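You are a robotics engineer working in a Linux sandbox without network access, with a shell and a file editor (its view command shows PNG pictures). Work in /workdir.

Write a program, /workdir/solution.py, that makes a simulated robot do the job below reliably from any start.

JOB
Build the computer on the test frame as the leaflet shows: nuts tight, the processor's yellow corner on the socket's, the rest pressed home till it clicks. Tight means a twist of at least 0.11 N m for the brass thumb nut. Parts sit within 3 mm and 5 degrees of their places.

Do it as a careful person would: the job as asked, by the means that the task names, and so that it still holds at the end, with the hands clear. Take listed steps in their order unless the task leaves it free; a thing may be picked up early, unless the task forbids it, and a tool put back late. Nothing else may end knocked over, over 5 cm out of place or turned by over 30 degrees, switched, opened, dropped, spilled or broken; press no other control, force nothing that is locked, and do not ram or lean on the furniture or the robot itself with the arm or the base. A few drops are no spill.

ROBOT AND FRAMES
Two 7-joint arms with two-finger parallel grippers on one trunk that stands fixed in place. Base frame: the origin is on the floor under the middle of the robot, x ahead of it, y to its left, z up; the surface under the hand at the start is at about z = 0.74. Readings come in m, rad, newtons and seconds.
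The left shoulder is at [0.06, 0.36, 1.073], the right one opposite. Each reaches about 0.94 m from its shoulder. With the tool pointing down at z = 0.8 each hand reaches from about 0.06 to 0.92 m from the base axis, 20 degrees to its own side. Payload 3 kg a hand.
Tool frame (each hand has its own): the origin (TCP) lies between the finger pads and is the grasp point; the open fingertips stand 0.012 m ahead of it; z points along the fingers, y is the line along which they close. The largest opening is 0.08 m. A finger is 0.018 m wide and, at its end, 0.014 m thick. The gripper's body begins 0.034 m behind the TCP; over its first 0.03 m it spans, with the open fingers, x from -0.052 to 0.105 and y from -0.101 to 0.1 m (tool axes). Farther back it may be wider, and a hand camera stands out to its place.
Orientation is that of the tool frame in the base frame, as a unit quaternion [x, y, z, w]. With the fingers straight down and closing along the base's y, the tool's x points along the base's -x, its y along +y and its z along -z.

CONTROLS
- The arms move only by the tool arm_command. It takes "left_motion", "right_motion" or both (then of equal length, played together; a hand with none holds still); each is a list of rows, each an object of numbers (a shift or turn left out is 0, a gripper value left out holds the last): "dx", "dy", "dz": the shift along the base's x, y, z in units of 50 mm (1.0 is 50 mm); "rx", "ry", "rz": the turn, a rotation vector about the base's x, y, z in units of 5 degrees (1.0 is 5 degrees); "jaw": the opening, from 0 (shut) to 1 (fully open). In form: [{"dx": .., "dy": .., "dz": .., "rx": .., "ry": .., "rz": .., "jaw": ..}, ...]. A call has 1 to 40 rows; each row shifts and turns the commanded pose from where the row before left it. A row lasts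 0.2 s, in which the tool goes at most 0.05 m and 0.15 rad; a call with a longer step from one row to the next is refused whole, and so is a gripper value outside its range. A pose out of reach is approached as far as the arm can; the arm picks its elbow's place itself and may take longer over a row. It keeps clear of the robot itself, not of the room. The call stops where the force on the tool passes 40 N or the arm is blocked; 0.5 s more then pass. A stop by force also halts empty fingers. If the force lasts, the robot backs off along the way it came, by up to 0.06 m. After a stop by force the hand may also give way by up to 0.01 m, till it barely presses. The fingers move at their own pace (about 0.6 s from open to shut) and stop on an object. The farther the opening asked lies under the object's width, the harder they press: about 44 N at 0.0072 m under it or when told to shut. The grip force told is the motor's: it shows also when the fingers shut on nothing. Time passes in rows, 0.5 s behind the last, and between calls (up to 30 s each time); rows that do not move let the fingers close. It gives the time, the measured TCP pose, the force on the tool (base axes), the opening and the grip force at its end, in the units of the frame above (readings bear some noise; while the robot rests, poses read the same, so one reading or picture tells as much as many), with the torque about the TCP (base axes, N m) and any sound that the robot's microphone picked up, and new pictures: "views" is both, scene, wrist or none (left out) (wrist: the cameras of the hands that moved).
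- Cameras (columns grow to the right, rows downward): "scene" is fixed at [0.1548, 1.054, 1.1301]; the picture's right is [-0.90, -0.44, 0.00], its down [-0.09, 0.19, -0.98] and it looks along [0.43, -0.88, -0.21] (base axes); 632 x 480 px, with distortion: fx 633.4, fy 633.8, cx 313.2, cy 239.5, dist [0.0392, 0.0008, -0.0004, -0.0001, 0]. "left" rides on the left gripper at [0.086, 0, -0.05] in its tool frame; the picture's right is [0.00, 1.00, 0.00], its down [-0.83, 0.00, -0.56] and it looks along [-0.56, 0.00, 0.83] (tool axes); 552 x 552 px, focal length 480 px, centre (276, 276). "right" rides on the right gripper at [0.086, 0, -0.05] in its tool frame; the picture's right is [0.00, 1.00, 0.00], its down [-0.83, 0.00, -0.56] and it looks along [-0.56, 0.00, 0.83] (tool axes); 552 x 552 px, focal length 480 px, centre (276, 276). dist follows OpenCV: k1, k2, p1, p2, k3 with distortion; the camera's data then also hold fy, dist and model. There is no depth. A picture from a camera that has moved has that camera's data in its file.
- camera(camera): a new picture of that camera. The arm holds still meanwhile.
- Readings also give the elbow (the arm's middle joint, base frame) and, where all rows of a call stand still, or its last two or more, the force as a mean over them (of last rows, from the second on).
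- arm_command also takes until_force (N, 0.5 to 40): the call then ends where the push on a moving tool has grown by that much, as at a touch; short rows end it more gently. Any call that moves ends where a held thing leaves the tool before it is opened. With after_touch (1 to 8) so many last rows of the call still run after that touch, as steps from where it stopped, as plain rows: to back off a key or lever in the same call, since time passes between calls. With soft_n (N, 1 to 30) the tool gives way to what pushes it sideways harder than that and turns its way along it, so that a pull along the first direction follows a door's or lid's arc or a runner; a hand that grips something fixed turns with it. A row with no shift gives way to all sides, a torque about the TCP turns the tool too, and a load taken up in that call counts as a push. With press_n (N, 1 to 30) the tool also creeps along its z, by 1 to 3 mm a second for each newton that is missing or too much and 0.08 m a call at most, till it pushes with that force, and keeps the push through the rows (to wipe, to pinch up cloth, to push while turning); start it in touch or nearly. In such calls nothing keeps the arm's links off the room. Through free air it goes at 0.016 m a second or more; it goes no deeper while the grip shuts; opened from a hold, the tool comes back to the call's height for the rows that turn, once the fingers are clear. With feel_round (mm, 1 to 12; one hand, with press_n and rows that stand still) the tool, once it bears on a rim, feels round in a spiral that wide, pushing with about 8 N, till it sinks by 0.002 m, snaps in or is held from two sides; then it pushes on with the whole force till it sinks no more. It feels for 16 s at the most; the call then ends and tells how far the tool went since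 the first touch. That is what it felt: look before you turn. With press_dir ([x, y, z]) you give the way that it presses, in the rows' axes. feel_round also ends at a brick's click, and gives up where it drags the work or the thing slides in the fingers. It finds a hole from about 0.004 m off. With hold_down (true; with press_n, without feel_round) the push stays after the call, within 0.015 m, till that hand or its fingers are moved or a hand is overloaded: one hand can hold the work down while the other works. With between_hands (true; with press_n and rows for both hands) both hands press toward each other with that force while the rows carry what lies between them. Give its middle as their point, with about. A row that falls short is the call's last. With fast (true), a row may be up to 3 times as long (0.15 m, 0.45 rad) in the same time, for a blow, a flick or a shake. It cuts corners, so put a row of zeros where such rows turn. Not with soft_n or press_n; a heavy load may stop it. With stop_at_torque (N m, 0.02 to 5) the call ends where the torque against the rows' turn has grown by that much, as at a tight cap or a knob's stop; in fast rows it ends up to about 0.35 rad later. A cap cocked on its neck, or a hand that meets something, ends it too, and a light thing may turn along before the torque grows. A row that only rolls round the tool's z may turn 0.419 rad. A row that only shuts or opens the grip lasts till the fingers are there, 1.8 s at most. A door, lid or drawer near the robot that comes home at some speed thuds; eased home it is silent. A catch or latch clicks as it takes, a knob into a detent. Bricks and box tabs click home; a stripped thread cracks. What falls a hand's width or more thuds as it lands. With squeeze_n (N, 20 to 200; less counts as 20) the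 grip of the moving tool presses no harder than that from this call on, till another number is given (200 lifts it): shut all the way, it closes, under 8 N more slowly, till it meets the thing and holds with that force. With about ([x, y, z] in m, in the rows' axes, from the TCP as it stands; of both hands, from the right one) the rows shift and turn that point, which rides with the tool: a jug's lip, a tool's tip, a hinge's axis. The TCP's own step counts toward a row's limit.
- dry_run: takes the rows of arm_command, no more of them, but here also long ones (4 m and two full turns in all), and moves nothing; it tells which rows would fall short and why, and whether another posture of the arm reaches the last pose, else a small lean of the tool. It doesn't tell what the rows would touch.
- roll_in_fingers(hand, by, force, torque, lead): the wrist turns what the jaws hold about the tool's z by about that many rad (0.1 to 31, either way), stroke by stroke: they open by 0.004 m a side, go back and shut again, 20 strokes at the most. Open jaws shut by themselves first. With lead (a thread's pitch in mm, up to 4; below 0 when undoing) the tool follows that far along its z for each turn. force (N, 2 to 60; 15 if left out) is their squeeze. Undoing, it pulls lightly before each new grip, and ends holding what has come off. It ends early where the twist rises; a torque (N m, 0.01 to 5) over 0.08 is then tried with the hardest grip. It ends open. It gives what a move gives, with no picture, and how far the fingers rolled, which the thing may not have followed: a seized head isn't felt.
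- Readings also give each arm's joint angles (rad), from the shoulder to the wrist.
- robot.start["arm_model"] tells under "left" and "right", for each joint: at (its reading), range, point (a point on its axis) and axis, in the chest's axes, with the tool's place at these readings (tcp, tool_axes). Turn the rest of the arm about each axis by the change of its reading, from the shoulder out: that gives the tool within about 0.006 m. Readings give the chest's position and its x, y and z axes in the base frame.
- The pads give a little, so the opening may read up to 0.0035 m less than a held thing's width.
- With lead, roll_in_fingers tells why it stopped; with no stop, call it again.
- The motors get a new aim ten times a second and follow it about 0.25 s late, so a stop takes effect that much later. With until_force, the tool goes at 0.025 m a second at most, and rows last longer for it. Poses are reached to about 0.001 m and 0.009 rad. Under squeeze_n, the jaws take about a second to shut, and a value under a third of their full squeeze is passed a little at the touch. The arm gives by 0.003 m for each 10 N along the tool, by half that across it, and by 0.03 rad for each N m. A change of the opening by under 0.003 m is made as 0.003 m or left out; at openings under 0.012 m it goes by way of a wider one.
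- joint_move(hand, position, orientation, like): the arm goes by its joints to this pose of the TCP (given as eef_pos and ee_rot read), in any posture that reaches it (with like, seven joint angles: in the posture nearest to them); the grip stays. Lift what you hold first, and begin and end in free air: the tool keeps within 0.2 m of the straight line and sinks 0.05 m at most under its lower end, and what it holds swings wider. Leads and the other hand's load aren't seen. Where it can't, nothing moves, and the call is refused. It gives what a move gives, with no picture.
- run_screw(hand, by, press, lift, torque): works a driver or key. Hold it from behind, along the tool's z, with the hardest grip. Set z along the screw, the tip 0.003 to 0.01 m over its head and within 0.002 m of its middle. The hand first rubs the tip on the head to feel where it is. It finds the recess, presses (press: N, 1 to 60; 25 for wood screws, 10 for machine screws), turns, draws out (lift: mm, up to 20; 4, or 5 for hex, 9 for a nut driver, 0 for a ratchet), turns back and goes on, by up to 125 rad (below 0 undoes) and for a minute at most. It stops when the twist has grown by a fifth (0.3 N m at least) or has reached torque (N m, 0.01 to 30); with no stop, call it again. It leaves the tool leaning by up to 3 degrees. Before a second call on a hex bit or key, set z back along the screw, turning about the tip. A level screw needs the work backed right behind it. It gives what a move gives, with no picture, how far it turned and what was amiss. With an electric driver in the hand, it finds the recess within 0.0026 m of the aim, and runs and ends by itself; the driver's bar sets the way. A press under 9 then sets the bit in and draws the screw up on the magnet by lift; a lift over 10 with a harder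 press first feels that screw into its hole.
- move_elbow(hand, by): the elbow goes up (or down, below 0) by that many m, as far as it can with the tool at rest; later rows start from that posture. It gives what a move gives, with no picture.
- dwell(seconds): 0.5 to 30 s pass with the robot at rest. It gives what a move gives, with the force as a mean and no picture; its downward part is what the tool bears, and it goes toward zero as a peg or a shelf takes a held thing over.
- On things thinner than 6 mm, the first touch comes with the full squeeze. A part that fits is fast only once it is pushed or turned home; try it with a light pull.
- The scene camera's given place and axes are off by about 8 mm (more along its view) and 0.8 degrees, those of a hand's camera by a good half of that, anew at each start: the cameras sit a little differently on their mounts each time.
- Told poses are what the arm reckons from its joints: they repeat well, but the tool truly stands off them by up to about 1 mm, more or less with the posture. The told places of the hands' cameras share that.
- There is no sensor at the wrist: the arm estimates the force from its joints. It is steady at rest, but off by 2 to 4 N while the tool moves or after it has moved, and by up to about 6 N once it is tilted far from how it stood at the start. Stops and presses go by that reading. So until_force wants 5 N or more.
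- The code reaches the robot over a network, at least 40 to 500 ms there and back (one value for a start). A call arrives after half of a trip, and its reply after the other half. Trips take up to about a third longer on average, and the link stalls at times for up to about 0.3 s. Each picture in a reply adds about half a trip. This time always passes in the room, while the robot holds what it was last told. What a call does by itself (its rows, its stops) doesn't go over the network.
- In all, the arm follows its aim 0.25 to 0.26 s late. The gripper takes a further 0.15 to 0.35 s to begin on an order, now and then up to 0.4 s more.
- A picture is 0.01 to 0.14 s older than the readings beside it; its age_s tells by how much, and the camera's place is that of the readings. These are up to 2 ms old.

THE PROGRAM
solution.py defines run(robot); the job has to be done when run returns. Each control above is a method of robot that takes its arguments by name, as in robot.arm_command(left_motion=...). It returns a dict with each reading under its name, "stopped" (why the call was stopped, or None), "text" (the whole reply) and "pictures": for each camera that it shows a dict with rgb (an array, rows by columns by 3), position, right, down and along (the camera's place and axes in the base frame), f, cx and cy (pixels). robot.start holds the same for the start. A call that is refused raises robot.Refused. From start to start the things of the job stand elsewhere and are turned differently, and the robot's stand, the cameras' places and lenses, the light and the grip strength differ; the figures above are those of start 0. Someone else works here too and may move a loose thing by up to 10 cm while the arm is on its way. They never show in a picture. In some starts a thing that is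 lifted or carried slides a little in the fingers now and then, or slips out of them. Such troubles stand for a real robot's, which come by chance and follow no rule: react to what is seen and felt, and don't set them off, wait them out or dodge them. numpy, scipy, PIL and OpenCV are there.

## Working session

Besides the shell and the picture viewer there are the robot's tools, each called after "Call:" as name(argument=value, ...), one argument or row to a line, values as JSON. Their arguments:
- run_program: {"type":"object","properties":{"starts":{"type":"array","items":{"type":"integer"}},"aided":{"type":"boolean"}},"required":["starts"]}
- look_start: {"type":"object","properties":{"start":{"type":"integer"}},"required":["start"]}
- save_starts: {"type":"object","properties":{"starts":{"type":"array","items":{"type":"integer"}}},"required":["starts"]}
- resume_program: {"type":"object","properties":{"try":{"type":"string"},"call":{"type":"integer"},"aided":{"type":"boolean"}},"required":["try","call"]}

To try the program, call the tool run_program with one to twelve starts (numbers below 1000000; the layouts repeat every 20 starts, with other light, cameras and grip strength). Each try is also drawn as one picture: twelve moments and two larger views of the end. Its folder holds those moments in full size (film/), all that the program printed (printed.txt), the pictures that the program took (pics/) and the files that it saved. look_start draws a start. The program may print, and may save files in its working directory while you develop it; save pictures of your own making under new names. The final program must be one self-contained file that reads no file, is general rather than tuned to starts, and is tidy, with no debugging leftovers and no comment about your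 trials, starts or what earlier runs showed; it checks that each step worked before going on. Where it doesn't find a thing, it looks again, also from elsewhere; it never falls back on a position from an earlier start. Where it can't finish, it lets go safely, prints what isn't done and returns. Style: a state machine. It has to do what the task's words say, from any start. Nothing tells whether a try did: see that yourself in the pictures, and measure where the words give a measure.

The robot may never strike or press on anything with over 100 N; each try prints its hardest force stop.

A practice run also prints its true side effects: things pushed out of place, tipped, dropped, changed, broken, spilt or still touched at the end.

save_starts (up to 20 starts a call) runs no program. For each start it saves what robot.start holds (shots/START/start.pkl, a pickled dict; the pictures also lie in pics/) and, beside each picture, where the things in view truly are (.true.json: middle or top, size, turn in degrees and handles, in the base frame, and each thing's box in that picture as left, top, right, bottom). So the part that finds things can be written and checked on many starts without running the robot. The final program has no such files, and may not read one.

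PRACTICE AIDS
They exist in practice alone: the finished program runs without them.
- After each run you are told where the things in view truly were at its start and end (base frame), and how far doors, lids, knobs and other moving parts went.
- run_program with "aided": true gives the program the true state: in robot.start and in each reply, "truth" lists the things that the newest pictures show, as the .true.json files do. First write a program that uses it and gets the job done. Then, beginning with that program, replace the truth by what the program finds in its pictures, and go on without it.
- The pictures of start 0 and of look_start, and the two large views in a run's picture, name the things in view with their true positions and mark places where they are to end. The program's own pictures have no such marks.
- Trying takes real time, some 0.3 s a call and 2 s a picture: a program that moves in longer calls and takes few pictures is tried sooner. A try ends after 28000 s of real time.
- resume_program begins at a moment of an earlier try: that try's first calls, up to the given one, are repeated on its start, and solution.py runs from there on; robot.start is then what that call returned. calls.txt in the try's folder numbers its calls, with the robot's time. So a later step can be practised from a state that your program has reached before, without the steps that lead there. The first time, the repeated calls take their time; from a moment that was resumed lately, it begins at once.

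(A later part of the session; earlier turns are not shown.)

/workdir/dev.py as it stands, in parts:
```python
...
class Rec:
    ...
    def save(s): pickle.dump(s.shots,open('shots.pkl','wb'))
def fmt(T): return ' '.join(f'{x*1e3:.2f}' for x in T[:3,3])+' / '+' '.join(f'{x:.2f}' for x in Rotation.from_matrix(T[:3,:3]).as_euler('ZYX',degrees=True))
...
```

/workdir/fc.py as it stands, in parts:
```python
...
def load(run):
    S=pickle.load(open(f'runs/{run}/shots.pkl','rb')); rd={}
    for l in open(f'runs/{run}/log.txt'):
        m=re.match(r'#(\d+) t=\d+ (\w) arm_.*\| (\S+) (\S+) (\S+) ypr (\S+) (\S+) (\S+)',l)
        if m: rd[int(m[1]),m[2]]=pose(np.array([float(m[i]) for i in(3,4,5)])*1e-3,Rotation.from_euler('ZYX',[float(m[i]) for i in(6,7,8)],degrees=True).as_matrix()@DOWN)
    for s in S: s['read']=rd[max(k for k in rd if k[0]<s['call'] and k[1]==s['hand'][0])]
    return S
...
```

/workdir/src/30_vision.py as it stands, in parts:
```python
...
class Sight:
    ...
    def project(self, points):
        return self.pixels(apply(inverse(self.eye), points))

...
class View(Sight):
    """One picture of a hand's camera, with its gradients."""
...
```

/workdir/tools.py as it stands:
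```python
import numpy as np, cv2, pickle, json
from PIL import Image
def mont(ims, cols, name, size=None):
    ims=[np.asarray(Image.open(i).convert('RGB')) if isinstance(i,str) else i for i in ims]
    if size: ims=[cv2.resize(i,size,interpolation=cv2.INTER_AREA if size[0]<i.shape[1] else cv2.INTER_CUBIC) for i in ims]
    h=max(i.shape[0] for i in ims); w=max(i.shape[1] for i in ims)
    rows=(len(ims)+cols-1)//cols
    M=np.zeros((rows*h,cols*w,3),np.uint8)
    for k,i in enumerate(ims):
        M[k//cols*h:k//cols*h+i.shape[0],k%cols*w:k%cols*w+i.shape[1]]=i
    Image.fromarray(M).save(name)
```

```bash
cd /workdir && sed -n 1,270p src/60_job.py
```

```text
# ---------------------------------------------------------------- the job

ATTEMPTS = 10
SURVEY_SPOTS = [(0.48, 0.25), (0.48, -0.05), (0.48, -0.38), (0.72, 0.0), (0.7, 0.3), (0.7, -0.35), (0.4, 0.55), (0.4, -0.62)]
CALIBRATION_VIEWS = [(0.0, 0, 30, 0.28), (0.06, 0, 0, 0.25), (-0.06, 0, 0, 0.25), (0.0, 60, 10, 0.22),
                     (0.0, 0, 0, 0.17), (0.0, -55, 10, 0.22), (0.0, -110, 15, 0.25)]
RING = [(0, 0.16, 0), (0, -0.16, 0), (-0.14, 0, 0), (0.14, 0, 0)]
RUN_TORQUE, SNUG_TORQUE = 0.14, 0.2
PUSH_LIMIT = 34.0


class Job:
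    """The state machine: each state is a method that returns the next state."""

    def __init__(self, robot):
        self.robot, self.bench = robot, Bench(robot)
        self.todo = [(kind, seat) for kind in PARTS for seat in kind.seats]
        self.base = self.part = self.arm = self.plan = self.on_base = self.origin = self.last_seen = None
        self.attempts, self.fast, self.base_views = 0, False, []
        self.trouble = self.failed = None
        self.upset = set()

    def run(self):
        state = State.SURVEY
        while state is not State.END:
            try:
                state = getattr(self, state.name.lower())()
            except (Trouble, self.robot.Refused) as trouble:
                self.trouble, self.failed = trouble, state
                self.attempts += 1
                state = State.END if state is State.FINISH else State.RECOVER if self.attempts <= ATTEMPTS + 2 else State.FINISH
        self.report()

    @property
    def seat(self):
        return self.base.pose @ self.todo[0][1]

    # ------------------------------------------------------------ looking

    def wanted(self, kind):
        """How many loose things of that kind there are."""
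        return sum(kind is other for other, _ in self.todo) or int(kind in FURNITURE)

    def take_stock(self, view, arm, kinds):
        """Follows the known things in a picture, and seeks those that are gone and the doubtful ones of these kinds."""
        bench, kinds = self.bench, list(kinds)
        for thing in bench.things:
            others = bench.around(arm, thing)
            if view.sees(thing.points, others).mean() > 0.7 and not follow(thing, view, others):
                kinds.append(thing.kind)
                self.upset.add(thing.kind)
        for kind in dict.fromkeys(kinds):
            others = bench.around(arm, *[thing for thing in bench.things if thing.score < SURE or thing.kind is kind and kind not in PARTS])
            if self.base and kind is self.base.kind:
                for found in likeliest(detect(kind, view, bench.table, others), lambda kind: 1):
                    self.base.pose, self.base.score = found.pose, found.score
            elif kind in FURNITURE or len(bench.sure(kind)) < self.wanted(kind):
                certain = [thing for thing in bench.things if thing is self.base or thing.kind in FURNITURE and kind in PARTS]
                bench.things = likeliest(bench.things + detect(kind, view, bench.table, others), self.wanted, certain)

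    def overlook(self, target, distance, kinds, lean=34.0, arm=None):
        """Takes stock of a spot with the hand that is nearer to it, and tells which that was."""
        bench = self.bench
        for arm in [arm] if arm else sorted(bench.arms, key=lambda arm: np.linalg.norm(arm.shoulder - target)):
            tool = bench.vantage(arm, target, distance, lean=lean)
            if tool is not None:
                bench.travel(arm, tool, FULL_OPENING)
                self.take_stock(arm.look(), arm, kinds)
                return arm
        return None

    def look_round(self, arm, target, distance):
        """Pictures of a spot from three sides."""
        views = []
        for yaw, lean in ((0, 28), (20, 8), (-20, 8)):
            tool = self.bench.vantage(arm, target, distance, yaw, lean)
            if tool is not None:
                self.bench.travel(arm, tool, FULL_OPENING)
                views.append(arm.look())
        return views

    def seek(self, kind, spot):
        """The part if it is near that spot: at a glance while nothing has upset its kind, else by a hunt."""
        bench = self.bench
        arm = self.overlook(spot, 0.32, [kind])
        near = sorted((thing for thing in bench.all(kind) if apart(thing.pose, pose(spot)) < 0.17), key=lambda thing: apart(thing.pose, pose(spot)))
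        sure = [thing for thing in near if thing.score >= SURE]
        if sure and (kind is BOARD or kind not in self.upset):
            return sure[0]
        if arm is None or kind is BOARD and not arm.calibrated:
            return None
        if not arm.calibrated:
            self.calibrate(arm)
        return self.hunt(arm, kind, spot, near)

    def hunt(self, arm, kind, spot, hunches):
        """Looks round a spot for a part that may lie anyhow and on anything, then closely at the likeliest finds."""
        bench, far = self.bench, self.look_round(arm, spot, 0.3)
        built_in = [Thing(kind, self.base.pose @ seat) for seat in kind.seats[:-self.wanted(kind)]]
        others = bench.around(arm, *hunches) + built_in
        finds = track_down(kind, far, bench.table, bench.table + np.array([3, 27, 60]) * MM, 0.15, others, hunches, 3) if far else []
        finds.sort(key=lambda find: 0.5 * apart(find.pose, pose(spot)) - find.score)
        for _ in range(3):
            if not finds or finds[0].score < LIKELY:
                break
            find = finds[0]
            alike = [other for other in finds if np.linalg.norm(other.middle - find.middle) < 0.03]
            finds = [other for other in finds if other not in alike]
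            bench.things.append(find)
            views = self.look_round(arm, find.middle, 0.13 + 1.2 * find.radius)
            bench.forget(find)
            part = track_down(kind, views + far, bench.table, [find.foot + 3 * MM], 0.03 + 1.5 * find.radius, others, alike)[0]
            if part.score >= FOUND:
                part.score = max(part.score, SURE)
                bench.things = likeliest(bench.things, self.wanted, [part] + [thing for thing in bench.things if thing.kind is not kind])
                return part
        return None

    def find_base(self):
        """Looks for the frame, with all that is on it, till it shows again."""
        for spot in [self.base.pose[:2, 3], *SURVEY_SPOTS]:
            if not self.base.score:
                self.overlook(np.r_[spot, self.bench.table], 0.42, [self.base.kind])
        if not self.base.score:
            raise Trouble("the test frame is not to be found")

    def calibrate(self, arm):
        """Learns how the hand's camera sits from pictures of the mainboard."""
        bench = self.bench
        board = self.base if self.base.kind is not FRAME else bench.all(BOARD)[0]
        views = []
        for aside, yaw, lean, distance in CALIBRATION_VIEWS:
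            tool = bench.vantage(arm, board.pose[:3, 3] + [0, aside, 0], distance, yaw * arm.sign, lean)
            if tool is not None:
                bench.travel(arm, tool, FULL_OPENING)
                views.append(arm.look())
        if not calibrate(board, views):
            board.score = 0.0
            raise Trouble("the mainboard is not where it was")
        arm.calibrated = True
        for leaflet in bench.all(LEAFLET) * (not bench.other(arm).calibrated):
            self.overlook(leaflet.middle, 0.5, [], lean=0, arm=arm)

    def measure_base(self, arm, tool):
        """Measures the frame or board from two sides, with the hand turned as at the tool pose."""
        bench, yaw, self.base_views = self.bench, tool_yaw(tool), []
        bare = self.base.kind is FRAME
        middle = self.base.pose[:3, 3] if bare else (self.base.pose[:3, 3] + self.seat[:3, 3]) / 2
        for aside in (-0.05, 0.05):
            place = bench.vantage(arm, middle + turn("z", yaw)[:, 1] * aside, 0.27 if bare else 0.22, yaw, lean=12)
            if place is not None:
                bench.travel(arm, place, FULL_OPENING)
                self.base_views.append(arm.look())
        self.locate_base(arm, self.base_views, level(14, 3))

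    def examine(self, arm, thing, tool, opening):
        """Measures a thing from above and a little aside, then from where the hand comes down to the tool pose."""
        bench = self.bench
        over = arm.viewpoint(thing.middle, 0.11 + 1.2 * thing.radius, tool[:3, :3], max(20 - 450 * thing.radius, 0))
        bench.make_way(arm, tool[:3, 3])
        others = bench.around(arm, thing)

        def merit(place):
            seen = Sight(place, arm.mount, opening).sees(thing.points, [thing, *others]).mean()
            return arm.reaches(place), seen + 5 * min(bench.room(arm, place, opening), 2 * TRAVEL_GAP)

        bench.travel(arm, max((shifted(over, aside * tool[:3, 1]) for aside in (-0.045, 0.045)), key=merit), opening)
        views = [arm.look()]
        ray = thing.middle - views[0].eye[:3, 3]
        search(thing, views, level(7, 6) + sliding(ray, 4), spread(30, 30, 3, 0.2, 0.2, 30), others)
        if thing.support < RECOGNISED / 2:
            raise Trouble(f"the {thing.kind.name} is not where it was")
        bench.travel(arm, shifted(tool, way_out(tool) * 0.045), opening)
        views.append(arm.look())
        search(thing, views, sliding(ray, 12), UNTILTED, others)
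        search(thing, views, level(5, 0.5), UNTILTED, others)
        tilted = Body(thing.shape, thing.pose)
        adjust([tilted], views, [thing.kind.freedom], others, thing.pose[:3, :3], reaches=(6, 5, 4, 3, 2, 1.5, 1.5))
        if tilted.support > thing.support + 0.05:
            thing.pose, thing.support, thing.weakest = tilted.pose, tilted.support, tilted.weakest
        if thing.weakest < 0.7 * RECOGNISED:
            raise Trouble(f"the {thing.kind.name} is not where it was")
        return views

    def watch_load(self, arm):
        """Takes a picture, and notes it if the held part has slid in the fingers."""
        view, part = arm.look(), arm.load
        if not arm.holds(arm.hold.width):
            raise Trouble(f"the {part.kind.name} has slipped out")
        view.load = slid(Body(arm.likeness, part.pose), view)
        if view.load.support < RECOGNISED / 3:
            raise Trouble(f"the {part.kind.name} lies askew in the fingers")
        part.pose, arm.grip = view.load.pose, inverse(view.tool) @ view.load.pose
        return view

    def locate_base(self, arm, views, ranges):
        base, others = Body(self.base.shape, self.base.pose), self.bench.around(arm, self.base)
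        if not views or search(base, views, ranges, STANDING, others) < RECOGNISED or base.weakest < RECOGNISED / 2:
            self.base.score = 0.0
            raise Trouble("the test frame is not where it was")
        self.base.pose = levelled(base.pose)

    # ------------------------------------------------------------ handling

    def grasp(self, option):
        """Closes the fingers on the part and works out how it sits in them."""
        arm, hold, part = option.arm, option.hold, self.part
        self.examine(arm, part, part.pose @ hold.pose, option.opening)
        tool = part.pose @ hold.pose
        arm.move(shifted(tool, way_out(tool) * 0.035))
        arm.settle(shifted(tool, way_out(tool) * 0.035))
        if arm.play(arm.path(arm.aim, [tool], 0.005), until_force=7):
            arm.settle(tool)
        elif np.linalg.norm(difference(tool, arm.pose)[:3]) > 2 * MM:
            raise Trouble(f"the fingers met something on their way to the {part.kind.name}")
        arm.set_jaws(0)
        view = arm.look()
        if not hold.square:
            hold = hold._replace(width=max(arm.opening, 2 * MM) + MM)
        if not arm.holds(hold.width):
            raise Trouble(f"the fingers did not get the {part.kind.name}")
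        felt = difference(inverse(view.tool) @ part.pose @ hold.pose, np.eye(4)) * [1, 0, 1, 0, 1, 0]
        seen = Body(part.shape, view.tool @ nudged(np.eye(4), felt) @ inverse(hold.pose))
        adjust([seen], [view], [CLAMPED], axes=view.tool[:3, :3])
        felt += difference(inverse(view.tool) @ seen.pose @ hold.pose, np.eye(4)) * [0, 1, 0, 1, 0, 1]
        arm.load, arm.hold, arm.grip = part, hold, nudged(np.eye(4), felt) @ inverse(hold.pose)
        part.pose = view.tool @ arm.grip
        arm.likeness, self.arm = view.likeness(part), arm

    def release(self, arm, opening, way=None):
        """Opens the fingers and draws them off."""
        arm.load = None
        arm.set_jaws(opening)
        way = way_out(arm.pose) if way is None else way
        arm.move(shifted(arm.aim, way * 0.035), step=0.01)

    def free_arc(self, arm, place, opening):
        """The highest yaw and the width (rad) of the widest arc through which the hand can roll."""
        yaws = arm.azimuth(place) - 45 * arm.sign + np.arange(-WRIST_TRAVEL + 7, WRIST_TRAVEL, 5)
        bodies = self.bench.fixed(self.part)
        runs, run = [], 0
        for yaw in yaws:
            tool = pose(place[:3, 3], facing(yaw))
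            room = [gaps(hand_shape(opening).solids, tool, b).min() - 7 * MM * (b in self.bench.all(LEAFLET)) for b in bodies]
            run = run + 1 if min(room) > 0.5 * MM else 0
            runs.append((min(run - 1, 44) * 5, -abs(arm.wrist(tool) - 110), yaw))
        width, _, yaw = max(runs)
        if width < 20:
            raise Trouble("there is no room to turn the nut")
        return yaw, np.radians(width)

    def onward(self):
        """What is to be done next with the part in the hand."""
        if self.arm is self.plan.seating.arm:
            return State.INSERT
        return State.HAND_OVER if self.plan.meeting.arm else State.SET_ASIDE

    # ------------------------------------------------------------ states

    def survey(self):
        """Finds the frame and the trays from high up, then the leaflet behind them and the parts in the trays."""
        bench = self.bench
        for spot in SURVEY_SPOTS:
            if not all(bench.sure(kind) for kind in (FRAME, *TRAYS)):
                self.overlook(np.r_[spot, bench.table], 0.5, (FRAME, *TRAYS), lean=20)
        if not bench.all(FRAME):
            raise Trouble("the test frame is not to be found")
        self.base = bench.all(FRAME)[0]
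```

```bash
cd /workdir && sed -n 270,540p src/60_job.py
```

```text
        self.base = bench.all(FRAME)[0]
        for aside in (0, 0.15, -0.15):
            if not bench.sure(LEAFLET):
                self.overlook(self.base.pose[:3, 3] + [0.27, aside, 0.13], 0.5, [LEAFLET], lean=0)
        for tray, kinds in ((PARTS_TRAY, PARTS[2:]), (BOARD_TRAY, PARTS[:2])):
            for thing in bench.all(tray):
                thing.score = 0.0
                self.overlook(thing.pose[:3, 3], 0.4, [tray, *kinds])
        bench.ground, self.upset = TABLE, set()
        return State.CHOOSE

    def choose(self):
        """Ticks off the step that is done and takes up the next."""
        bench = self.bench
        if self.part:
            kind, seat = self.todo.pop(0)
            bench.forget(self.part)
            if kind is BOARD:
                shape, self.base.pose = joined(BOARD.shape, FRAME.shape, inverse(seat)), levelled(self.part.pose)
            else:
                shape = joined(self.base.shape, kind.shape, seat)
            self.base.shape, self.base.kind = shape, replace(BOARD, name="computer", shape=shape, support=0, seats=())
        self.part = self.last_seen = self.origin = self.failed = None
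        self.attempts, bench.whim = 0, 0.0
        return State.FIND if self.todo else State.FINISH

    def find(self):
        """Looks for the step's part: where it was, round there, then all over the table."""
        bench, kind = self.bench, self.todo[0][0]
        if self.part and self.part.kind is kind:
            self.last_seen = self.part.middle
        self.part, self.fast = None, False
        spots = [thing.middle for thing in sorted(bench.all(kind), key=lambda thing: apart(thing.pose, self.seat))]
        if self.last_seen is not None:
            spots = [self.last_seen, *spots, *self.last_seen + np.array(RING)]
        spots += [thing.pose[:3, 3] for thing in bench.all(BOARD_TRAY) + bench.all(PARTS_TRAY) + [self.base]]
        self.part = next(filter(None, (self.seek(kind, np.r_[spot[:2], bench.table + 0.01]) for spot in spots + SURVEY_SPOTS)), None)
        if self.part is None:
            self.attempts += ATTEMPTS // 2
            raise Trouble(f"the {kind.name} is not to be found")
        if kind is not BOARD or self.origin is None or apart(self.part.pose, self.base.pose) > 0.19:
            self.find_base()
        return State.PICK

    def pick(self):
        """Plans the part's way onto its seat and picks it up, or first what is in that way."""
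        bench, part = self.bench, self.part
        if self.origin is not None and apart(part.pose, self.seat) < 3 * MM and tilt(part.pose) < 12:
            if part.kind is NUT:
                part.pose = raised(self.seat, 4 * MM)
                return State.SCREW
            if self.failed is State.INSERT:
                return State.INSPECT
        self.plan = bench.plan(part, self.seat) if self.base.score else bench.lifting(part)
        if self.plan is None:
            self.part, self.plan = bench.clearing(part, self.seat)
        pick, _, seating = self.plan
        for arm in filter(None, (pick.arm, seating.arm)):
            if not arm.calibrated:
                self.calibrate(arm)
                return State.FIND
        if seating.arm:
            self.on_base = inverse(self.base.pose) @ seating.place
            self.measure_base(seating.arm, seating.place @ seating.hold.pose)
        bench.make_way(pick.arm, self.seat[:3, 3])
        self.grasp(pick)
        if self.origin is None and self.part is part:
            self.origin = part.pose
        pick.arm.move(raised(pick.arm.aim, 0.02), step=0.005)
        return self.onward()

    def hand_over(self):
        """Shows a part that has toppled about upright to the other hand, which takes it from above."""
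        bench, giver = self.bench, self.arm
        goal = self.plan.meeting.place @ inverse(giver.grip)
        bench.travel(giver, pose(goal[:3, 3], facing(tool_yaw(goal))))
        bench.travel(giver, goal)
        self.watch_load(giver)
        self.part.shape = self.part.kind.shape
        self.grasp(self.plan.meeting)
        self.release(giver, giver.hold.width + 10 * MM, -giver.pose[:3, 2])
        giver.move(shifted(giver.aim, -0.2 * giver.pose[:3, 2] * [1, 1, 0]))
        bench.park(giver, self.seat[:3, 3])
        return State.INSERT

    def set_aside(self):
        """Lays the held part down: where it came from, or else where the hands can get at it better."""
        bench, arm, part, option = self.bench, self.arm, self.part, NO_OPTION
        if self.origin is not None and (self.plan.seating.arm or part.kind is BOARD):
            option = bench.option(arm, arm.hold, self.origin, part)
        if option.cost == np.inf:
            option = bench.free_place(arm, part, self.seat if part.kind is self.todo[0][0] else None)
        if option.cost == np.inf:
            raise Trouble(f"there is no place to lay the {part.kind.name} down")
        goal = raised(option.place @ inverse(arm.grip), 0.015)
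        bench.travel(arm, goal)
        arm.move(goal, step=0.005, until_force=7)
        arm.settle(goal)
        arm.press(5)
        self.release(arm, option.opening)
        self.upset.add(part.kind)
        self.attempts += 1
        return State.FIND if self.attempts <= ATTEMPTS else State.FINISH

    def insert(self):
        """Lowers the held part into its socket, feeling for it if need be, and lets go."""
        bench, arm, part = self.bench, self.arm, self.part
        kind = part.kind

        def goal(height):
            return raised(self.base.pose @ self.on_base @ inverse(arm.grip), height * MM)

        def height():
            return (part.pose[2, 3] - self.seat[2, 3]) / MM

        bench.travel(arm, goal(kind.rim + 45))
        self.watch_load(arm)
        arm.move(goal(kind.rim + 14), step=0.005, until_force=7)
        near = self.watch_load(arm)
        if kind is not BOARD:
            self.locate_base(arm, self.base_views + [near], level(1, 0.2))
        hover, force = (kind.rim + 8, 16) if kind in SLOTTED else (kind.rim + 5, 8)
        arm.move(goal(hover))
        arm.settle(goal(hover), apply(arm.grip, part.shape.points[::5]), 0.35 * MM)
        arm.clicked = False
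        arm.press(5)
        if kind in SLOTTED and height() < kind.rim + 2:
            arm.press(force)
        if height() > max(kind.rim - 3, 3.2) and not arm.clicked:
            arm.press(force, rows=3, feel_round=min(2 + self.attempts, 4))
        if height() > max(kind.rim - 1.5, 3.2) and not arm.clicked:
            raise Trouble(f"the {kind.name} does not go in")
        self.fast = arm.clicked
        self.release(arm, self.plan.seating.opening)
        return State.INSPECT

    def inspect(self):
        """Checks by eye that the part is in its socket, and at the end that it is right down."""
        bench, arm, part = self.bench, self.arm, self.part
        kind = part.kind
        swings = (0,) if self.failed is not State.INSPECT else (90, -90, 45, -45)
        tools = [pose(part.middle + UP * 0.015, facing(tool_yaw(arm.pose) + swing)) for swing in swings]
        views = self.examine(arm, part, max(tools, key=lambda tool: min(bench.room(arm, raised(tool, 0.045)), TRAVEL_GAP) * arm.reaches(tool)), FULL_OPENING)
        if kind is not BOARD:
            self.locate_base(arm, views, level(3, 1))
        error = inverse(self.seat) @ part.pose
        askew = 0 if kind is NUT else abs(wrap(heading(error[:3, 0]), 360 / kind.turns))
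        home = self.fast or kind.fixing is State.CHOOSE
        leeway = 2 if kind.fixing is State.PUSH else 1
        if np.linalg.norm(error[:2, 3]) > 2.5 * MM * leeway or askew > 4 or tilt(error) > (2.5 * leeway if home else 6):
            raise Trouble(f"the {kind.name} sits askew")
        if error[2, 3] > (1.4 * leeway if home else kind.rim + 1.5) * MM:
            raise Trouble(f"the {kind.name} sits too high")
        return State.CHOOSE if home else kind.fixing

    def screw(self):
        """Runs the nut down stroke by stroke till the torque rises, then snugs it."""
        arm, opening, rolled = self.arm, 25 * MM, 0.0
        centre, lowest = self.part.pose[:3, 3] + UP * NUT_HOLD, self.seat[2, 3] + NUT_HOLD
        yaw, arc = self.free_arc(arm, raised(self.seat, NUT_HOLD), opening)
        self.bench.travel(arm, pose(centre + UP * 0.03, facing(yaw)), opening)
        arm.settle(pose(centre + UP * 0.03, facing(yaw)))
        arm.move(pose(centre, facing(yaw)), step=0.005, until_force=7)

        def stroke(angle, torque):
            """The hand gives way as it rolls, which tells where the nut's axis is."""
            arm.roll_to(pose(centre, facing(yaw)))
            before = arm.pose
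            angle, tight = arm.roll(min(angle, arc), torque)
            swing = (arm.pose @ inverse(before))[:2]
            if np.trace(swing[:, :2]) < 0:
                axis = np.linalg.solve(np.eye(2) - swing[:, :2], arm.pose[:2, 3] - swing[:, :2] @ before[:2, 3])
                centre[:2] += 0.6 * (axis - centre[:2])
            centre[2] = max(centre[2] - angle / (2 * np.pi) * THREAD_LEAD * MM, lowest)
            return angle, tight

        while not self.fast and rolled < 70:
            angle, tight = stroke(arc, RUN_TORQUE)
            rolled += max(angle, 0.5)
            if tight:
                stroke(1.2, SNUG_TORQUE)
                self.fast = stroke(0.6, RUN_TORQUE)[1]
        self.release(arm, opening)
        if not self.fast:
            raise Trouble("the thumb nut does not get tight")
        self.part.pose = self.seat
        return State.INSPECT

    def push(self):
        """Bears down on the part with shut fingertips, a little more each time, till it clicks."""
        bench, arm, part = self.bench, self.arm, self.part
        tips = raised(part.pose @ offset(*part.kind.top), 12 * MM)[:3, 3]
        lowest = self.seat[2, 3] + (part.kind.top[2] + 12 - 3) * MM
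        tools = [pose(tips, facing(heading(self.base.pose[:3, 0]) + yaw)) for yaw in (0, 90, 180, 270)]

        def awkward(tool):
            room = [gaps(hand_shape(0).solids, raised(tool, -2 * MM), body, UP * 0.04) for body in bench.fixed(part)]
            return crowding(np.concatenate(room)) + abs(arm.wrist(tool) - arm.wrist(arm.pose)) / 900

        tool = min(filter(arm.reaches, tools), key=awkward)
        bench.travel(arm, raised(tool, 0.025), 0.0)
        arm.set_jaws(0)
        arm.move(raised(tool, 3 * MM), step=0.01)
        arm.settle(raised(tool, 3 * MM))
        for _ in range(30):
            going = arm.play([raised(arm.aim, -1.5 * MM)] * 2, views="none")
            if not going or arm.clicked or arm.force[2] > PUSH_LIMIT or arm.pose[2, 3] < lowest:
                break
        part.pose = raised(part.pose, min(arm.pose[2, 3] - tips[2], 0))
        self.fast = arm.clicked
        arm.move(raised(arm.pose, 0.03))
        if not self.fast:
            raise Trouble(f"the {part.kind.name} does not click")
        return State.INSPECT

    def recover(self):
        """Gets the hands free, sees where things stand and decides where to take the step up again."""
        bench = self.bench
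        bench.whim = min(0.2 * self.attempts, 1)
        if self.part:
            self.upset.add(self.part.kind)
        for arm in bench.arms:
            if arm.load and not arm.holds(arm.hold.width):
                bench.forget(arm.load)
                arm.load = None
            if bench.room(arm, arm.pose) < TRAVEL_GAP and tilt(arm.pose) > 130:
                if not arm.load:
                    arm.set_jaws(arm.opening + 8 * MM)
                arm.move(shifted(arm.aim, 0.04 * way_out(arm.aim)), step=0.01)
        holder = next((arm for arm in bench.arms if arm.load), None)
        if self.attempts > ATTEMPTS:
            return State.SET_ASIDE if holder and self.failed is not State.SET_ASIDE else State.FINISH
        if self.base is None:
            return State.SURVEY
        if holder:
            return State.SET_ASIDE if self.attempts % 3 == 0 or not self.base.score else self.onward()
        again = self.failed is State.SCREW or self.failed in (State.PUSH, State.INSPECT) and self.attempts % 2
        if not self.fast and not again:
            return State.FIND
        self.overlook(self.base.pose[:3, 3], 0.38, [])
        self.find_base()
        if self.fast:
            self.part.pose = self.seat
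        return State.CHOOSE if self.fast and self.attempts >= 3 else State.INSPECT

    def finish(self):
        """Lowers and lets go of anything still held, and takes both hands clear."""
        for arm in self.bench.arms:
            if arm.load:
                arm.play(arm.path(arm.aim, [raised(arm.aim, self.bench.table - arm.aim[2, 3])]), until_force=6)
                self.release(arm, arm.hold.width + 8 * MM)
        for arm in self.bench.arms * (self.base is not None):
            self.bench.park(arm, self.base.pose[:3, 3])
        return State.END

    def report(self):
        if self.todo:
            print(f"Not done: {', '.join(kind.name for kind, _ in self.todo)}. Last trouble: {self.trouble}.")
        else:
            print("The computer is built.")


def run(robot):
    Job(robot).run()
```

```bash
cd /workdir && cat live.py dev.py ed.py && cat stub_full.py stub_drop2.py ttd.py && cat ll.sh tr.sh
```

```text
"""Development harness: the program of src/ with logging, and optionally the practice aid as its finder."""
import dev, traceback, time
from dev import *
G=dev.__dict__
NAMES={'test frame':'test frame','mainboard':'mainboard','thumb nut':'brass thumb nut','processor':'processor','chipset cooler':'copper chipset cooler','heat sink':'processor heat sink','fan':'processor fan','power module':'yellow power module','memory module':'red memory module','graphics card':'purple graphics card','mainboard tray':'black mainboard tray','component tray':'beige component tray','leaflet':'computer leaflet'}
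R=[None]; J=[None]
def log(*a): R[0].log(*a)
def truth_poses(kind,truth):
    out=[]
    for t in truth or []:
        if t['name']!=NAMES[kind.name]: continue
        c=np.array(t['centre']); lo,hi=kind.shape.solids[:,0].min(0),kind.shape.solids[:,1].max(0); mid=(lo+hi)/2
        if kind is LEAFLET:
            Rm=turn('z',t['yaw']); out.append([pose(np.r_[c[:2],.74]+Rm@[0,-.0965,0]+Rm@turn('x',63.2)@[0,.1485,0],Rm@turn('x',63.2))]); continue
        if t['tilt']<30: Rs=[turn('z',t['yaw'])]
        else: Rs=[turn('z',t['yaw']+k)@ON_SIDE for k in(0,90,180,270)]
        Ts=[pose(c-Rm@mid,Rm) for Rm in Rs]
        if kind in FURNITURE:
            for T in Ts: T[2,3]=.74
        out.append(Ts)
    return out
def aided_detect(kind,view,table,others):
    found=[]
    for Ts in truth_poses(kind,R[0].truth):
        fits=[Thing(kind,T) for T in Ts]
        if any(getattr(o,'kind',0) is kind and np.linalg.norm(o.middle-fits[0].middle)<.015 for o in others): continue
        if len(fits)>1 or kind not in FURNITURE:
            for f in fits: follow(f,view,others)
        found.append(max(fits,key=lambda f:f.score)); found[-1].score=.9
    return found
def nm(b): return getattr(getattr(b,'kind',None),'name','') or next((k.name for k in PARTS+FURNITURE if k.shape is b.shape),'base')
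def harness(aided=False,before=None,verbose=1):
    if aided: G['detect']=aided_detect
    det=G['detect']
    def detect(kind,view,*a,**k):
        t=time.time(); f=det(kind,view,*a,**k); log('    detect',kind.name,[(fmt(b.pose),round(float(b.score),2)) for b in sorted(f,key=lambda b:-b.score)[:5]],f'{time.time()-t:.1f}s'); return f
    G['detect']=detect
    srch=G['search']
    def search(body,views,*a,**k):
        p=body.pose; t=time.time(); s=srch(body,views,*a,**k); who=sys._getframe(1).f_code.co_name
        if who=='locate_base': who=sys._getframe(2).f_code.co_name
        if who not in('follow','calibrate','detect','slid','track_down') or s<.3 and sys._getframe(2).f_code.co_name=='take_stock': log(f'    {who} {nm(body)} {len(views)}v {s:.2f}{f"/{body.weakest:.2f}" if len(views)>1 else ""} @ {fmt(body.pose)} d {fd(difference(body.pose,p))} {time.time()-t:.1f}s')
        return s
    G['search']=search
    cal=G['calibrate']
    def calibrate(body,views,*a,**k):
        ok=cal(body,views,*a,**k); log('    calibrated',ok,len(views),round(body.support,2),fmt(body.pose),'mount',fd(difference(views[0].mount.error,np.eye(4)))); return ok
    G['calibrate']=calibrate
    def wrapm(cls,name,pre=None,post=None):
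        fn=getattr(cls,name)
        def w(self,*a,**k):
            if pre: pre(self,*a,**k)
            try: out=fn(self,*a,**k)
            except Trouble as e:
                if name.upper() in State.__members__: log('!! TROUBLE',name,e)
                raise
            if post: post(self,out,*a,**k)
            return out
        setattr(cls,name,w)
    def pre(name):
        def f(j):
            R[0].tag=f"{name}:{j.todo[0][0].name if j.todo else ''}"; log('==',R[0].tag,f'try {j.attempts} real {time.time()-T0:.0f} call {R[0].n}')
            if name in('find','pick','insert','screw','push','hand_over','survey','inspect'): checkpoint(j,name)
        return f
    def rel(j,out=None,*a):
        if j.part is not None: log('    on seat',j.part.kind.name,fmt(inverse(j.seat)@j.part.pose),round(float(j.part.support),2))
    for st in State:
        if st is not State.END: wrapm(Job,st.name.lower(),pre(st.name.lower()),rel if st is State.INSPECT else None)
    def opt(o): return f'{o.cost:.2f} {o.arm.side} hold {fmt(o.hold.pose@pose(rotation=DOWN))} open {o.opening*1e3:.1f} yaw {tool_yaw(o.place@o.hold.pose):.0f}' if o.cost<np.inf else 'none'
    wrapm(Job,'onward',post=lambda j,out:log('    plan',j.part.kind.name,' | '.join(map(opt,j.plan))))
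    td=G['track_down']
    def track_down(kind,views,*a,**k):
        t=time.time(); f=td(kind,views,*a,**k); log('    track',len(views),' '.join(f'[{np.round(b.middle*1e3)} t{tilt(b.pose):.0f} {b.score:.2f}]' for b in f),f'{time.time()-t:.0f}s',[(x['centre'],x['tilt']) for x in R[0].truth or [] if x['name']==NAMES[kind.name]]); return f
    G['track_down']=track_down
    wrapm(Arm,'press',post=lambda a,out,*x,**k:rel(J[0]))
    wrapm(Arm,'settle',post=lambda a,out,goal,*x:log('    settled',fd(difference(goal,a.pose))))
    wrapm(Job,'grasp',post=lambda j,out,o:log('    grip',fd(difference(o.arm.grip@o.hold.pose,np.eye(4))),len(o.arm.likeness.points)))
    wrapm(Job,'watch_load',post=lambda j,out,a:log('    held',fd(difference(a.grip@a.hold.pose,np.eye(4))),round(float(out.load.support),2)))
    wrapm(Job,'free_arc',post=lambda j,out,*a:log('    arc',out))
    T0=time.time()
    def checkpoint(j,name):
        import io
        kinds={id(k):('K',i) for i,k in enumerate(PARTS+FURNITURE)}
        class P(pickle.Pickler):
            def persistent_id(s,o): return ('R',0) if o is R[0] else kinds.get(id(o))
        f=open(f'ck{R[0].n+R[0].base:04d}.pkl','wb'); pics=[a.picture for a in j.bench.arms]
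        for a in j.bench.arms: a.picture=None
        bv=j.base_views
        if name!='insert': j.base_views=[]
        P(f).dump((j,name)); f.close(); j.base_views=bv
        for a,p in zip(j.bench.arms,pics): a.picture=p
    globals()["checkpoint_fn"]=checkpoint
    def run(robot,resume=None):
        r=R[0]=Rec(robot); log('BEGIN',time.strftime('%X')); r.strict=False; r.base=0; r.truth=robot.start.get('truth')
        try:
            if resume:
                class U(pickle.Unpickler):
                    def persistent_load(s,p): return r if p[0]=='R' else (PARTS+FURNITURE)[p[1]]
                path=glob.glob(f'/workdir/runs/{resume[0]:03d}_*/ck{resume[1]:04d}.pkl')[0]; r.base=resume[1]
                j,name=U(open(path,'rb')).load(); J[0]=j
                if before: name=before(j) or name
                first=[State[name.upper()]]; survey=Job.survey
                Job.survey=lambda s:first.pop() if first else survey(s)
            else:
                j=J[0]=Job(r)
                if before: before(j)
            j.run()
        except SystemError as e: log('ABORT',e)
        except Exception: log(traceback.format_exc())
        finally: r.save(); log('END',f'real {time.time()-T0:.0f}')
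    return run
import pickle, sys, glob, time, re
for f in sorted(glob.glob('/workdir/src/*.py')):
    exec(compile(open(f).read(),f,'exec'))
Colour._missing_=classmethod(lambda c,v:c.PURPLE)
class Rec:
    """Development only: logs every call and keeps the pictures."""
    def __init__(s,robot):
        s._r=robot; s.start=robot.start; s.Refused=robot.Refused; s.shots=[]; s.f=open('log.txt','w'); s.n=0; s.tag=''; s.strict=True; s.h='left'; s.w={h:robot.start.get(h+'_grip_width') for h in('left','right')}
    def log(s,*a): print(*a,file=s.f,flush=True)
    def __getattr__(s,name):
        fn=getattr(s._r,name)
        def call(**k):
            try: rep=fn(**k)
            except s._r.Refused as e:
                s.log('REFUSED',name,str(e)[:300]); raise
            s.n+=1
            for h in s.w: s.w[h]=rep.get(h+'_grip_width',s.w[h])
            h=k.get('hand') or k.get('camera') or ('left' if 'left_motion' in k else 'right' if 'right_motion' in k else s.h); s.h=h
            opts={a:(b if not a.endswith('motion') else len(b)) for a,b in k.items() if a not in('hand','camera')}
            if name=='move_elbow': s.log('    elbow',rep[h+'_elbow'],rep[h+'_joint angles'])
            ex=[l[:260] for l in rep['text'].split('\n') if not l.startswith(('left_','right_','chest','time','left joints','right joints','pictures','truth','stops so far'))]
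            if 'truth' in rep: s.truth=rep['truth']
            if name=='camera': s.log(f'#{s.n} camera {h}')
            elif k.get('views')=='wrist':
                p=dict(rep['pictures'][h]); p.update(hand=h,width=s.w[h],tag=s.tag,truth=rep.get('truth'),call=s.n,tool=pose(rep[h+'_eef_pos'],Rotation.from_quat(rep[h+'_ee_rot']).as_matrix())); s.shots.append(p)
                s.log(f'#{s.n} shot {len(s.shots)-1} {h} {s.tag}')
            elif name=='dry_run': s.log(f'#{s.n} dry',rep['text'][:160].replace('\n',' | '))
            else:
                R=Rotation.from_quat(rep[h+'_ee_rot']).as_matrix()@DOWN
                e=Rotation.from_matrix(R).as_euler('ZYX',degrees=True)
                s.log(f"#{s.n} t={rep['time']:.0f} {h[0]} {name[:4]} {' '.join(f'{a[-6:]}={b:.3g}' if isinstance(b,float) else f'{a[-6:]}={b}' for a,b in opts.items())} | {' '.join(f'{x*1e3:.1f}' for x in rep[h+'_eef_pos'])} ypr {e[0]:.1f} {e[1]:.1f} {e[2]:.1f} F {rep[h+'_force']} T {rep[h+'_wrist_torque']} w {rep[h+'_grip_width']*1e3:.1f}/{rep[h+'_grip_force']:.0f}",*ex)
            if s.strict and 'passed its limit' in rep['text']: raise SystemError('force stop')
            return rep
        return call
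    def save(s): pickle.dump(s.shots,open('shots.pkl','wb'))
def fmt(T): return ' '.join(f'{x*1e3:.2f}' for x in T[:3,3])+' / '+' '.join(f'{x:.2f}' for x in Rotation.from_matrix(T[:3,:3]).as_euler('ZYX',degrees=True))
def fd(t): return ' '.join(f'{x*1e3:.2f}' for x in t[:3])+' / '+' '.join(f'{x:.2f}' for x in np.degrees(t[3:]))
def main(fn):
    def run(robot):
        r=Rec(robot)
        try: fn(r)
        except SystemError as e: r.log('ABORT',e)
        finally: r.save()
    return run

def views_of(S,mount): return [View(s,s['tool'],mount,s['width']) for s in S]
def shots(run): return pickle.load(open(glob.glob(f'/workdir/runs/{run:03d}_*')[0]+'/shots.pkl','rb'))
import warnings; warnings.filterwarnings('ignore',message='Gimbal')
def load_ck(run,call=None,start='*'):
    class U(pickle.Unpickler):
        def persistent_load(s,p): return None if p[0]=='R' else (PARTS+FURNITURE)[p[1]]
    path=sorted(glob.glob(f'/workdir/runs/{run:03d}_start{start}/ck{"*" if call is None else f"{call:04d}"}.pkl'))[-1]
    return U(open(path,'rb')).load()[0]
def run_views(run,start='*'):
    j=load_ck(run,None,start); M={a.side:a.mount for a in j.bench.arms}; S=shots(run) if start=='*' else shots_of(run,start)
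    return S,(lambda i:View(S[i],S[i]['tool'],M[S[i]['hand']],S[i]['width'])),j
def shots_of(run,start): return pickle.load(open(f'/workdir/runs/{run:03d}_start{start}/shots.pkl','rb'))
import glob
def _file(a):
    fs=[f for f in sorted(glob.glob('/workdir/src/*.py')) for _ in range(open(f).read().count(a))]
    assert len(fs)==1,(a,fs); return fs[0]
def sub(p,*pairs):
    for a,b in zip(pairs[::2],pairs[1::2]):
        f=_file(a) if p.isdigit() else p; s=open(f).read(); assert s.count(a)==1,(f,a); open(f,'w').write(s.replace(a,b))
def between(p,a,b,new):
    p=_file(a) if p.isdigit() else p
    s=open(p).read(); i=s.index(a); j=s.index(b,i+1) if b else len(s); open(p,'w').write(s[:i]+new+s[j:])
import sys; sys.path.insert(0,'/workdir')
import live
run=live.harness(aided=False)
import sys,os,re; sys.path.insert(0,'/workdir')
import live
from live import *
start=int(re.search(r'start(\d+)',os.getcwd())[1]); rng=np.random.default_rng(start)
# steps: (kind, how) ; how: None plain, 'd' drop on the way, 'f' flip
SETS={60:[(BOARD,'d'),(NUT,'d'),(NUT,'f'),(PROCESSOR,'f')],
      61:[(BOARD,None),(NUT,'f'),(COOLER,'f'),(MEMORY,'d')],
      62:[(BOARD,None),(PROCESSOR,'d'),(SINK,'f'),(FAN,'f')],
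      73:[(BOARD,None),(POWER,None),(MEMORY,'d'),(CARD,'d')]}
STEPS=list(SETS[start]); HOW=[None]
ins,choose,hunt,fin=Job.insert,Job.choose,Job.hunt,Job.finish
def chooser(j):
    st=choose(j)
    if not STEPS: j.todo=[]; return State.FINISH
    kind,HOW[0]=STEPS.pop(0)
    while j.todo[0][0] is not kind: j.todo.pop(0)
    return st
def finisher(j):
    if j.todo and STEPS and j.todo[0][0] is not BOARD and not any(a.load for a in j.bench.arms):
        log('!! GAVE UP',j.todo.pop(0)[0].name); j.part=None; return State.CHOOSE
    return fin(j)
def drop(j):
    how,HOW[0]=HOW[0],None
    if not how: return ins(j)
    b,arm,part=j.bench,j.arm,j.part; kind=part.kind
    goal=raised(j.base.pose@j.on_base@inverse(arm.grip),(kind.rim+45)*MM)
    if how=='f':
        T=pose([rng.uniform(.5,.6),j.base.pose[1,3]+arm.sign*rng.uniform(.18,.3),.74+.15],facing(90*arm.sign))
        b.travel(arm,T); T=pose(T[:3,3],facing(90*arm.sign,104)); arm.move(T); arm.move(raised(T,-.02))
        arm.load=None; arm.set_jaws(.08); arm.move(raised(T,.05)); arm.move(pose(T[:3,3]+UP*.05,facing(90*arm.sign)))
    else:
        s=rng.uniform(.5,1); T=shifted(goal,(arm.pose[:3,3]-goal[:3,3])*[1,1,0]*(1-s)); b.travel(arm,T)
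        arm.load=None; arm.play(arm.path(arm.aim,[shifted(arm.aim,np.r_[rng.normal(size=2)*.02,.0])],.004),jaw=.08)
    b.forget(part); raise Trouble('TEST DROP')
Job.insert=drop; Job.choose=chooser; Job.finish=finisher
for f,n in((drop,'insert'),(chooser,'choose'),(finisher,'finish')): f.__name__=n
run=live.harness(aided=False)
from fd import *
D=pickle.load(open('drops.pkl','rb')); K={k.name:k for k in PARTS+FURNITURE}
sel=eval(sys.argv[1]); ims=[]
def say(ts,c): return ' '.join(f'[{tilt(x.pose):.0f} {np.linalg.norm(apply(x.pose,(x.shape.solids[:,0].min(0)+x.shape.solids[:,1].max(0))/2)-c)*1e3:.0f}mm {x.score:.2f} {x.support:.2f} {x.evidence:.0f}]' for x in ts)
for i in sel:
    d=D[i]; kind=K[d['name']]; c=np.array(d['truth']['centre']); others=[]
    for n,p,s in d['things']:
        t=Thing(K.get(n,BOARD),p); t.shape=copy(t.shape); t.shape.solids=s; others+=[t]*(n!='junk' or d['name']=='thumb nut')
    far,near=([View(s,s['tool'],d['mount'],s['width']) for s in d[w]] for w in('far','near'))
    t0=time.time(); h=track_down(kind,far,.74,[.743,.767],.15,others,[],3) if len(sys.argv)<3 else []; t1=time.time()
    hh=[x for x in h if np.linalg.norm(x.middle-c)<.03]
    ts=track_down(kind,near+far,.74,[d['truth']['foot_top_z'][0]+.003],.03+Body(kind.shape,np.eye(4)).radius*1.5,others,hh); t=ts[0]
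    mid=apply(t.pose,(t.shape.solids[:,0].min(0)+t.shape.solids[:,1].max(0))/2); e=np.linalg.norm(mid-c)*1e3; dt=tilt(t.pose)-d['truth']['tilt']
    print(i,d['name'][-6:],d['truth']['tilt'],'ok ' if e<4 and abs(dt)<7 else 'BAD','far',say(h[:1],c),'near',say(ts[:3],c),f'{t1-t0:.0f}+{time.time()-t1:.0f}s',flush=True)
#!/bin/bash
/workdir/lg.sh /workdir/runs/$(printf %03d $((10#$1)))_start$2 ${W:-250} | grep -v 'settled\|detect\|calibrated\|track_down\|follow \|elbow\|measure_base\|examine .* 1v' | sed -E 's/the commanded pose is now.*//; s/\.00//g; s/ real [0-9]+//; s/ 0\.[0-9]s$//'
#!/bin/bash
# troubles of a batch, with the lines before them
for d in /workdir/runs/$(printf %03d $1)_start${2:-*}; do echo "##### $d"; /workdir/lg.sh $d ${W:-190} | grep -v "settled\|follow\|detect\|elbow\|move by" | grep -B${3:-3} "TROUBLE\|Traceback\|REFUSED\|passed its limit\|set_aside\|^END" | grep -v '^--'; done
```

```bash
cd /workdir && cat fd.py && cat > t46.py <<'E'
from fd import *
D=pickle.load(open('drops.pkl','rb')); K={k.name:k for k in PARTS+FURNITURE}
ims=[]
for i in (46,47,48,65):
    d=D[i]; kind=K[d['name']]; c=np.array(d['truth']['centre']); print(i,d['truth'])
    far,near=([View(s,s['tool'],d['mount'],s['width']) for s in d[w]] for w in('far','near'))
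    for v in near:
        u=v.project(c).astype(int); im=np.pad(v.rgb,((120,120),(120,120),(0,0)))[u[1]:u[1]+240,u[0]:u[0]+240]; ims.append(cv2.resize(im,None,fx=1.5,fy=1.5,interpolation=cv2.INTER_CUBIC))
    print([(n,fmt(p)) for n,p,s in d['things'] if np.linalg.norm(p[:2,3]-c[:2])<.2])
from PIL import Image
Image.fromarray(np.vstack([np.hstack(ims[k:k+3]) for k in range(0,len(ims),3)])).save('tmp/a.png')
E
OMP_NUM_THREADS=1 python3 t46.py
```

```text
from dev import *
from tools import *
def draw(view,bodies,zoom=2,crop=None,others=(),at=None):
    im=cv2.resize(view.rgb,None,fx=zoom,fy=zoom,interpolation=cv2.INTER_CUBIC); allp=[]
    for b in bodies:
        P=apply(b.pose,b.shape.points); s=view.sees(P,list(bodies)+list(others)); u=(view.project(P[s])+0.5)*zoom-0.5; allp.append(u)
        for x,y in u: cv2.circle(im,(int(round(x*16)),int(round(y*16))),14,(255,0,255),-1,cv2.LINE_AA,4)
    if crop:
        u=np.concatenate(allp); c=((u.min(0)+u.max(0))/2).astype(int) if len(u) else np.array([int(276*zoom)]*2)
        if at is not None: c=((view.project(np.array([at]))[0]+.5)*zoom).astype(int)
        c=np.clip(c,crop//2,int(552*zoom)-crop//2); im=im[c[1]-crop//2:c[1]+crop//2,c[0]-crop//2:c[0]+crop//2]
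    return im
src=open('/workdir/fitdims.py').read(); exec(src[src.index('def dims'):])
46 {'name': 'processor', 'centre': [0.635, 0.191, 0.746], 'size': [0.038, 0.038, 0.005], 'yaw': 103.0, 'tilt': 0, 'foot_top_z': [0.744, 0.749]}
[('mainboard tray', '651.53 253.08 740.00 / -87.94 0.00 0.00')]
47 {'name': 'processor', 'centre': [0.635, 0.19, 0.746], 'size': [0.038, 0.038, 0.005], 'yaw': 103.0, 'tilt': 0, 'foot_top_z': [0.744, 0.749]}
[('mainboard tray', '651.53 253.08 740.00 / -87.94 0.00 0.00')]
48 {'name': 'processor', 'centre': [0.626, 0.191, 0.746], 'size': [0.038, 0.038, 0.005], 'yaw': 13.0, 'tilt': 0, 'foot_top_z': [0.744, 0.749]}
[('mainboard tray', '651.53 253.08 740.00 / -87.94 0.00 0.00')]
65 {'name': 'processor fan', 'centre': [0.581, -0.2, 0.769], 'size': [0.05, 0.05, 0.015], 'yaw': 173.0, 'tilt': 90, 'foot_top_z': [0.744, 0.794]}
[('component tray', '591.11 -277.18 740.00 / -97.32 0.00 0.00'), ('power module', '617.57 -248.45 749.75 / -106.61 90.00 0.00'), ('memory module', '549.75 -176.06 744.50 / -97.37 0.00 0.00'), ('memory module', '544.68 -215.84 744.50 / -97.35 0.00 0.00'), ('graphics card', '688.82 -335.42 743.50 / -97.37 0.00 0.00')]
```

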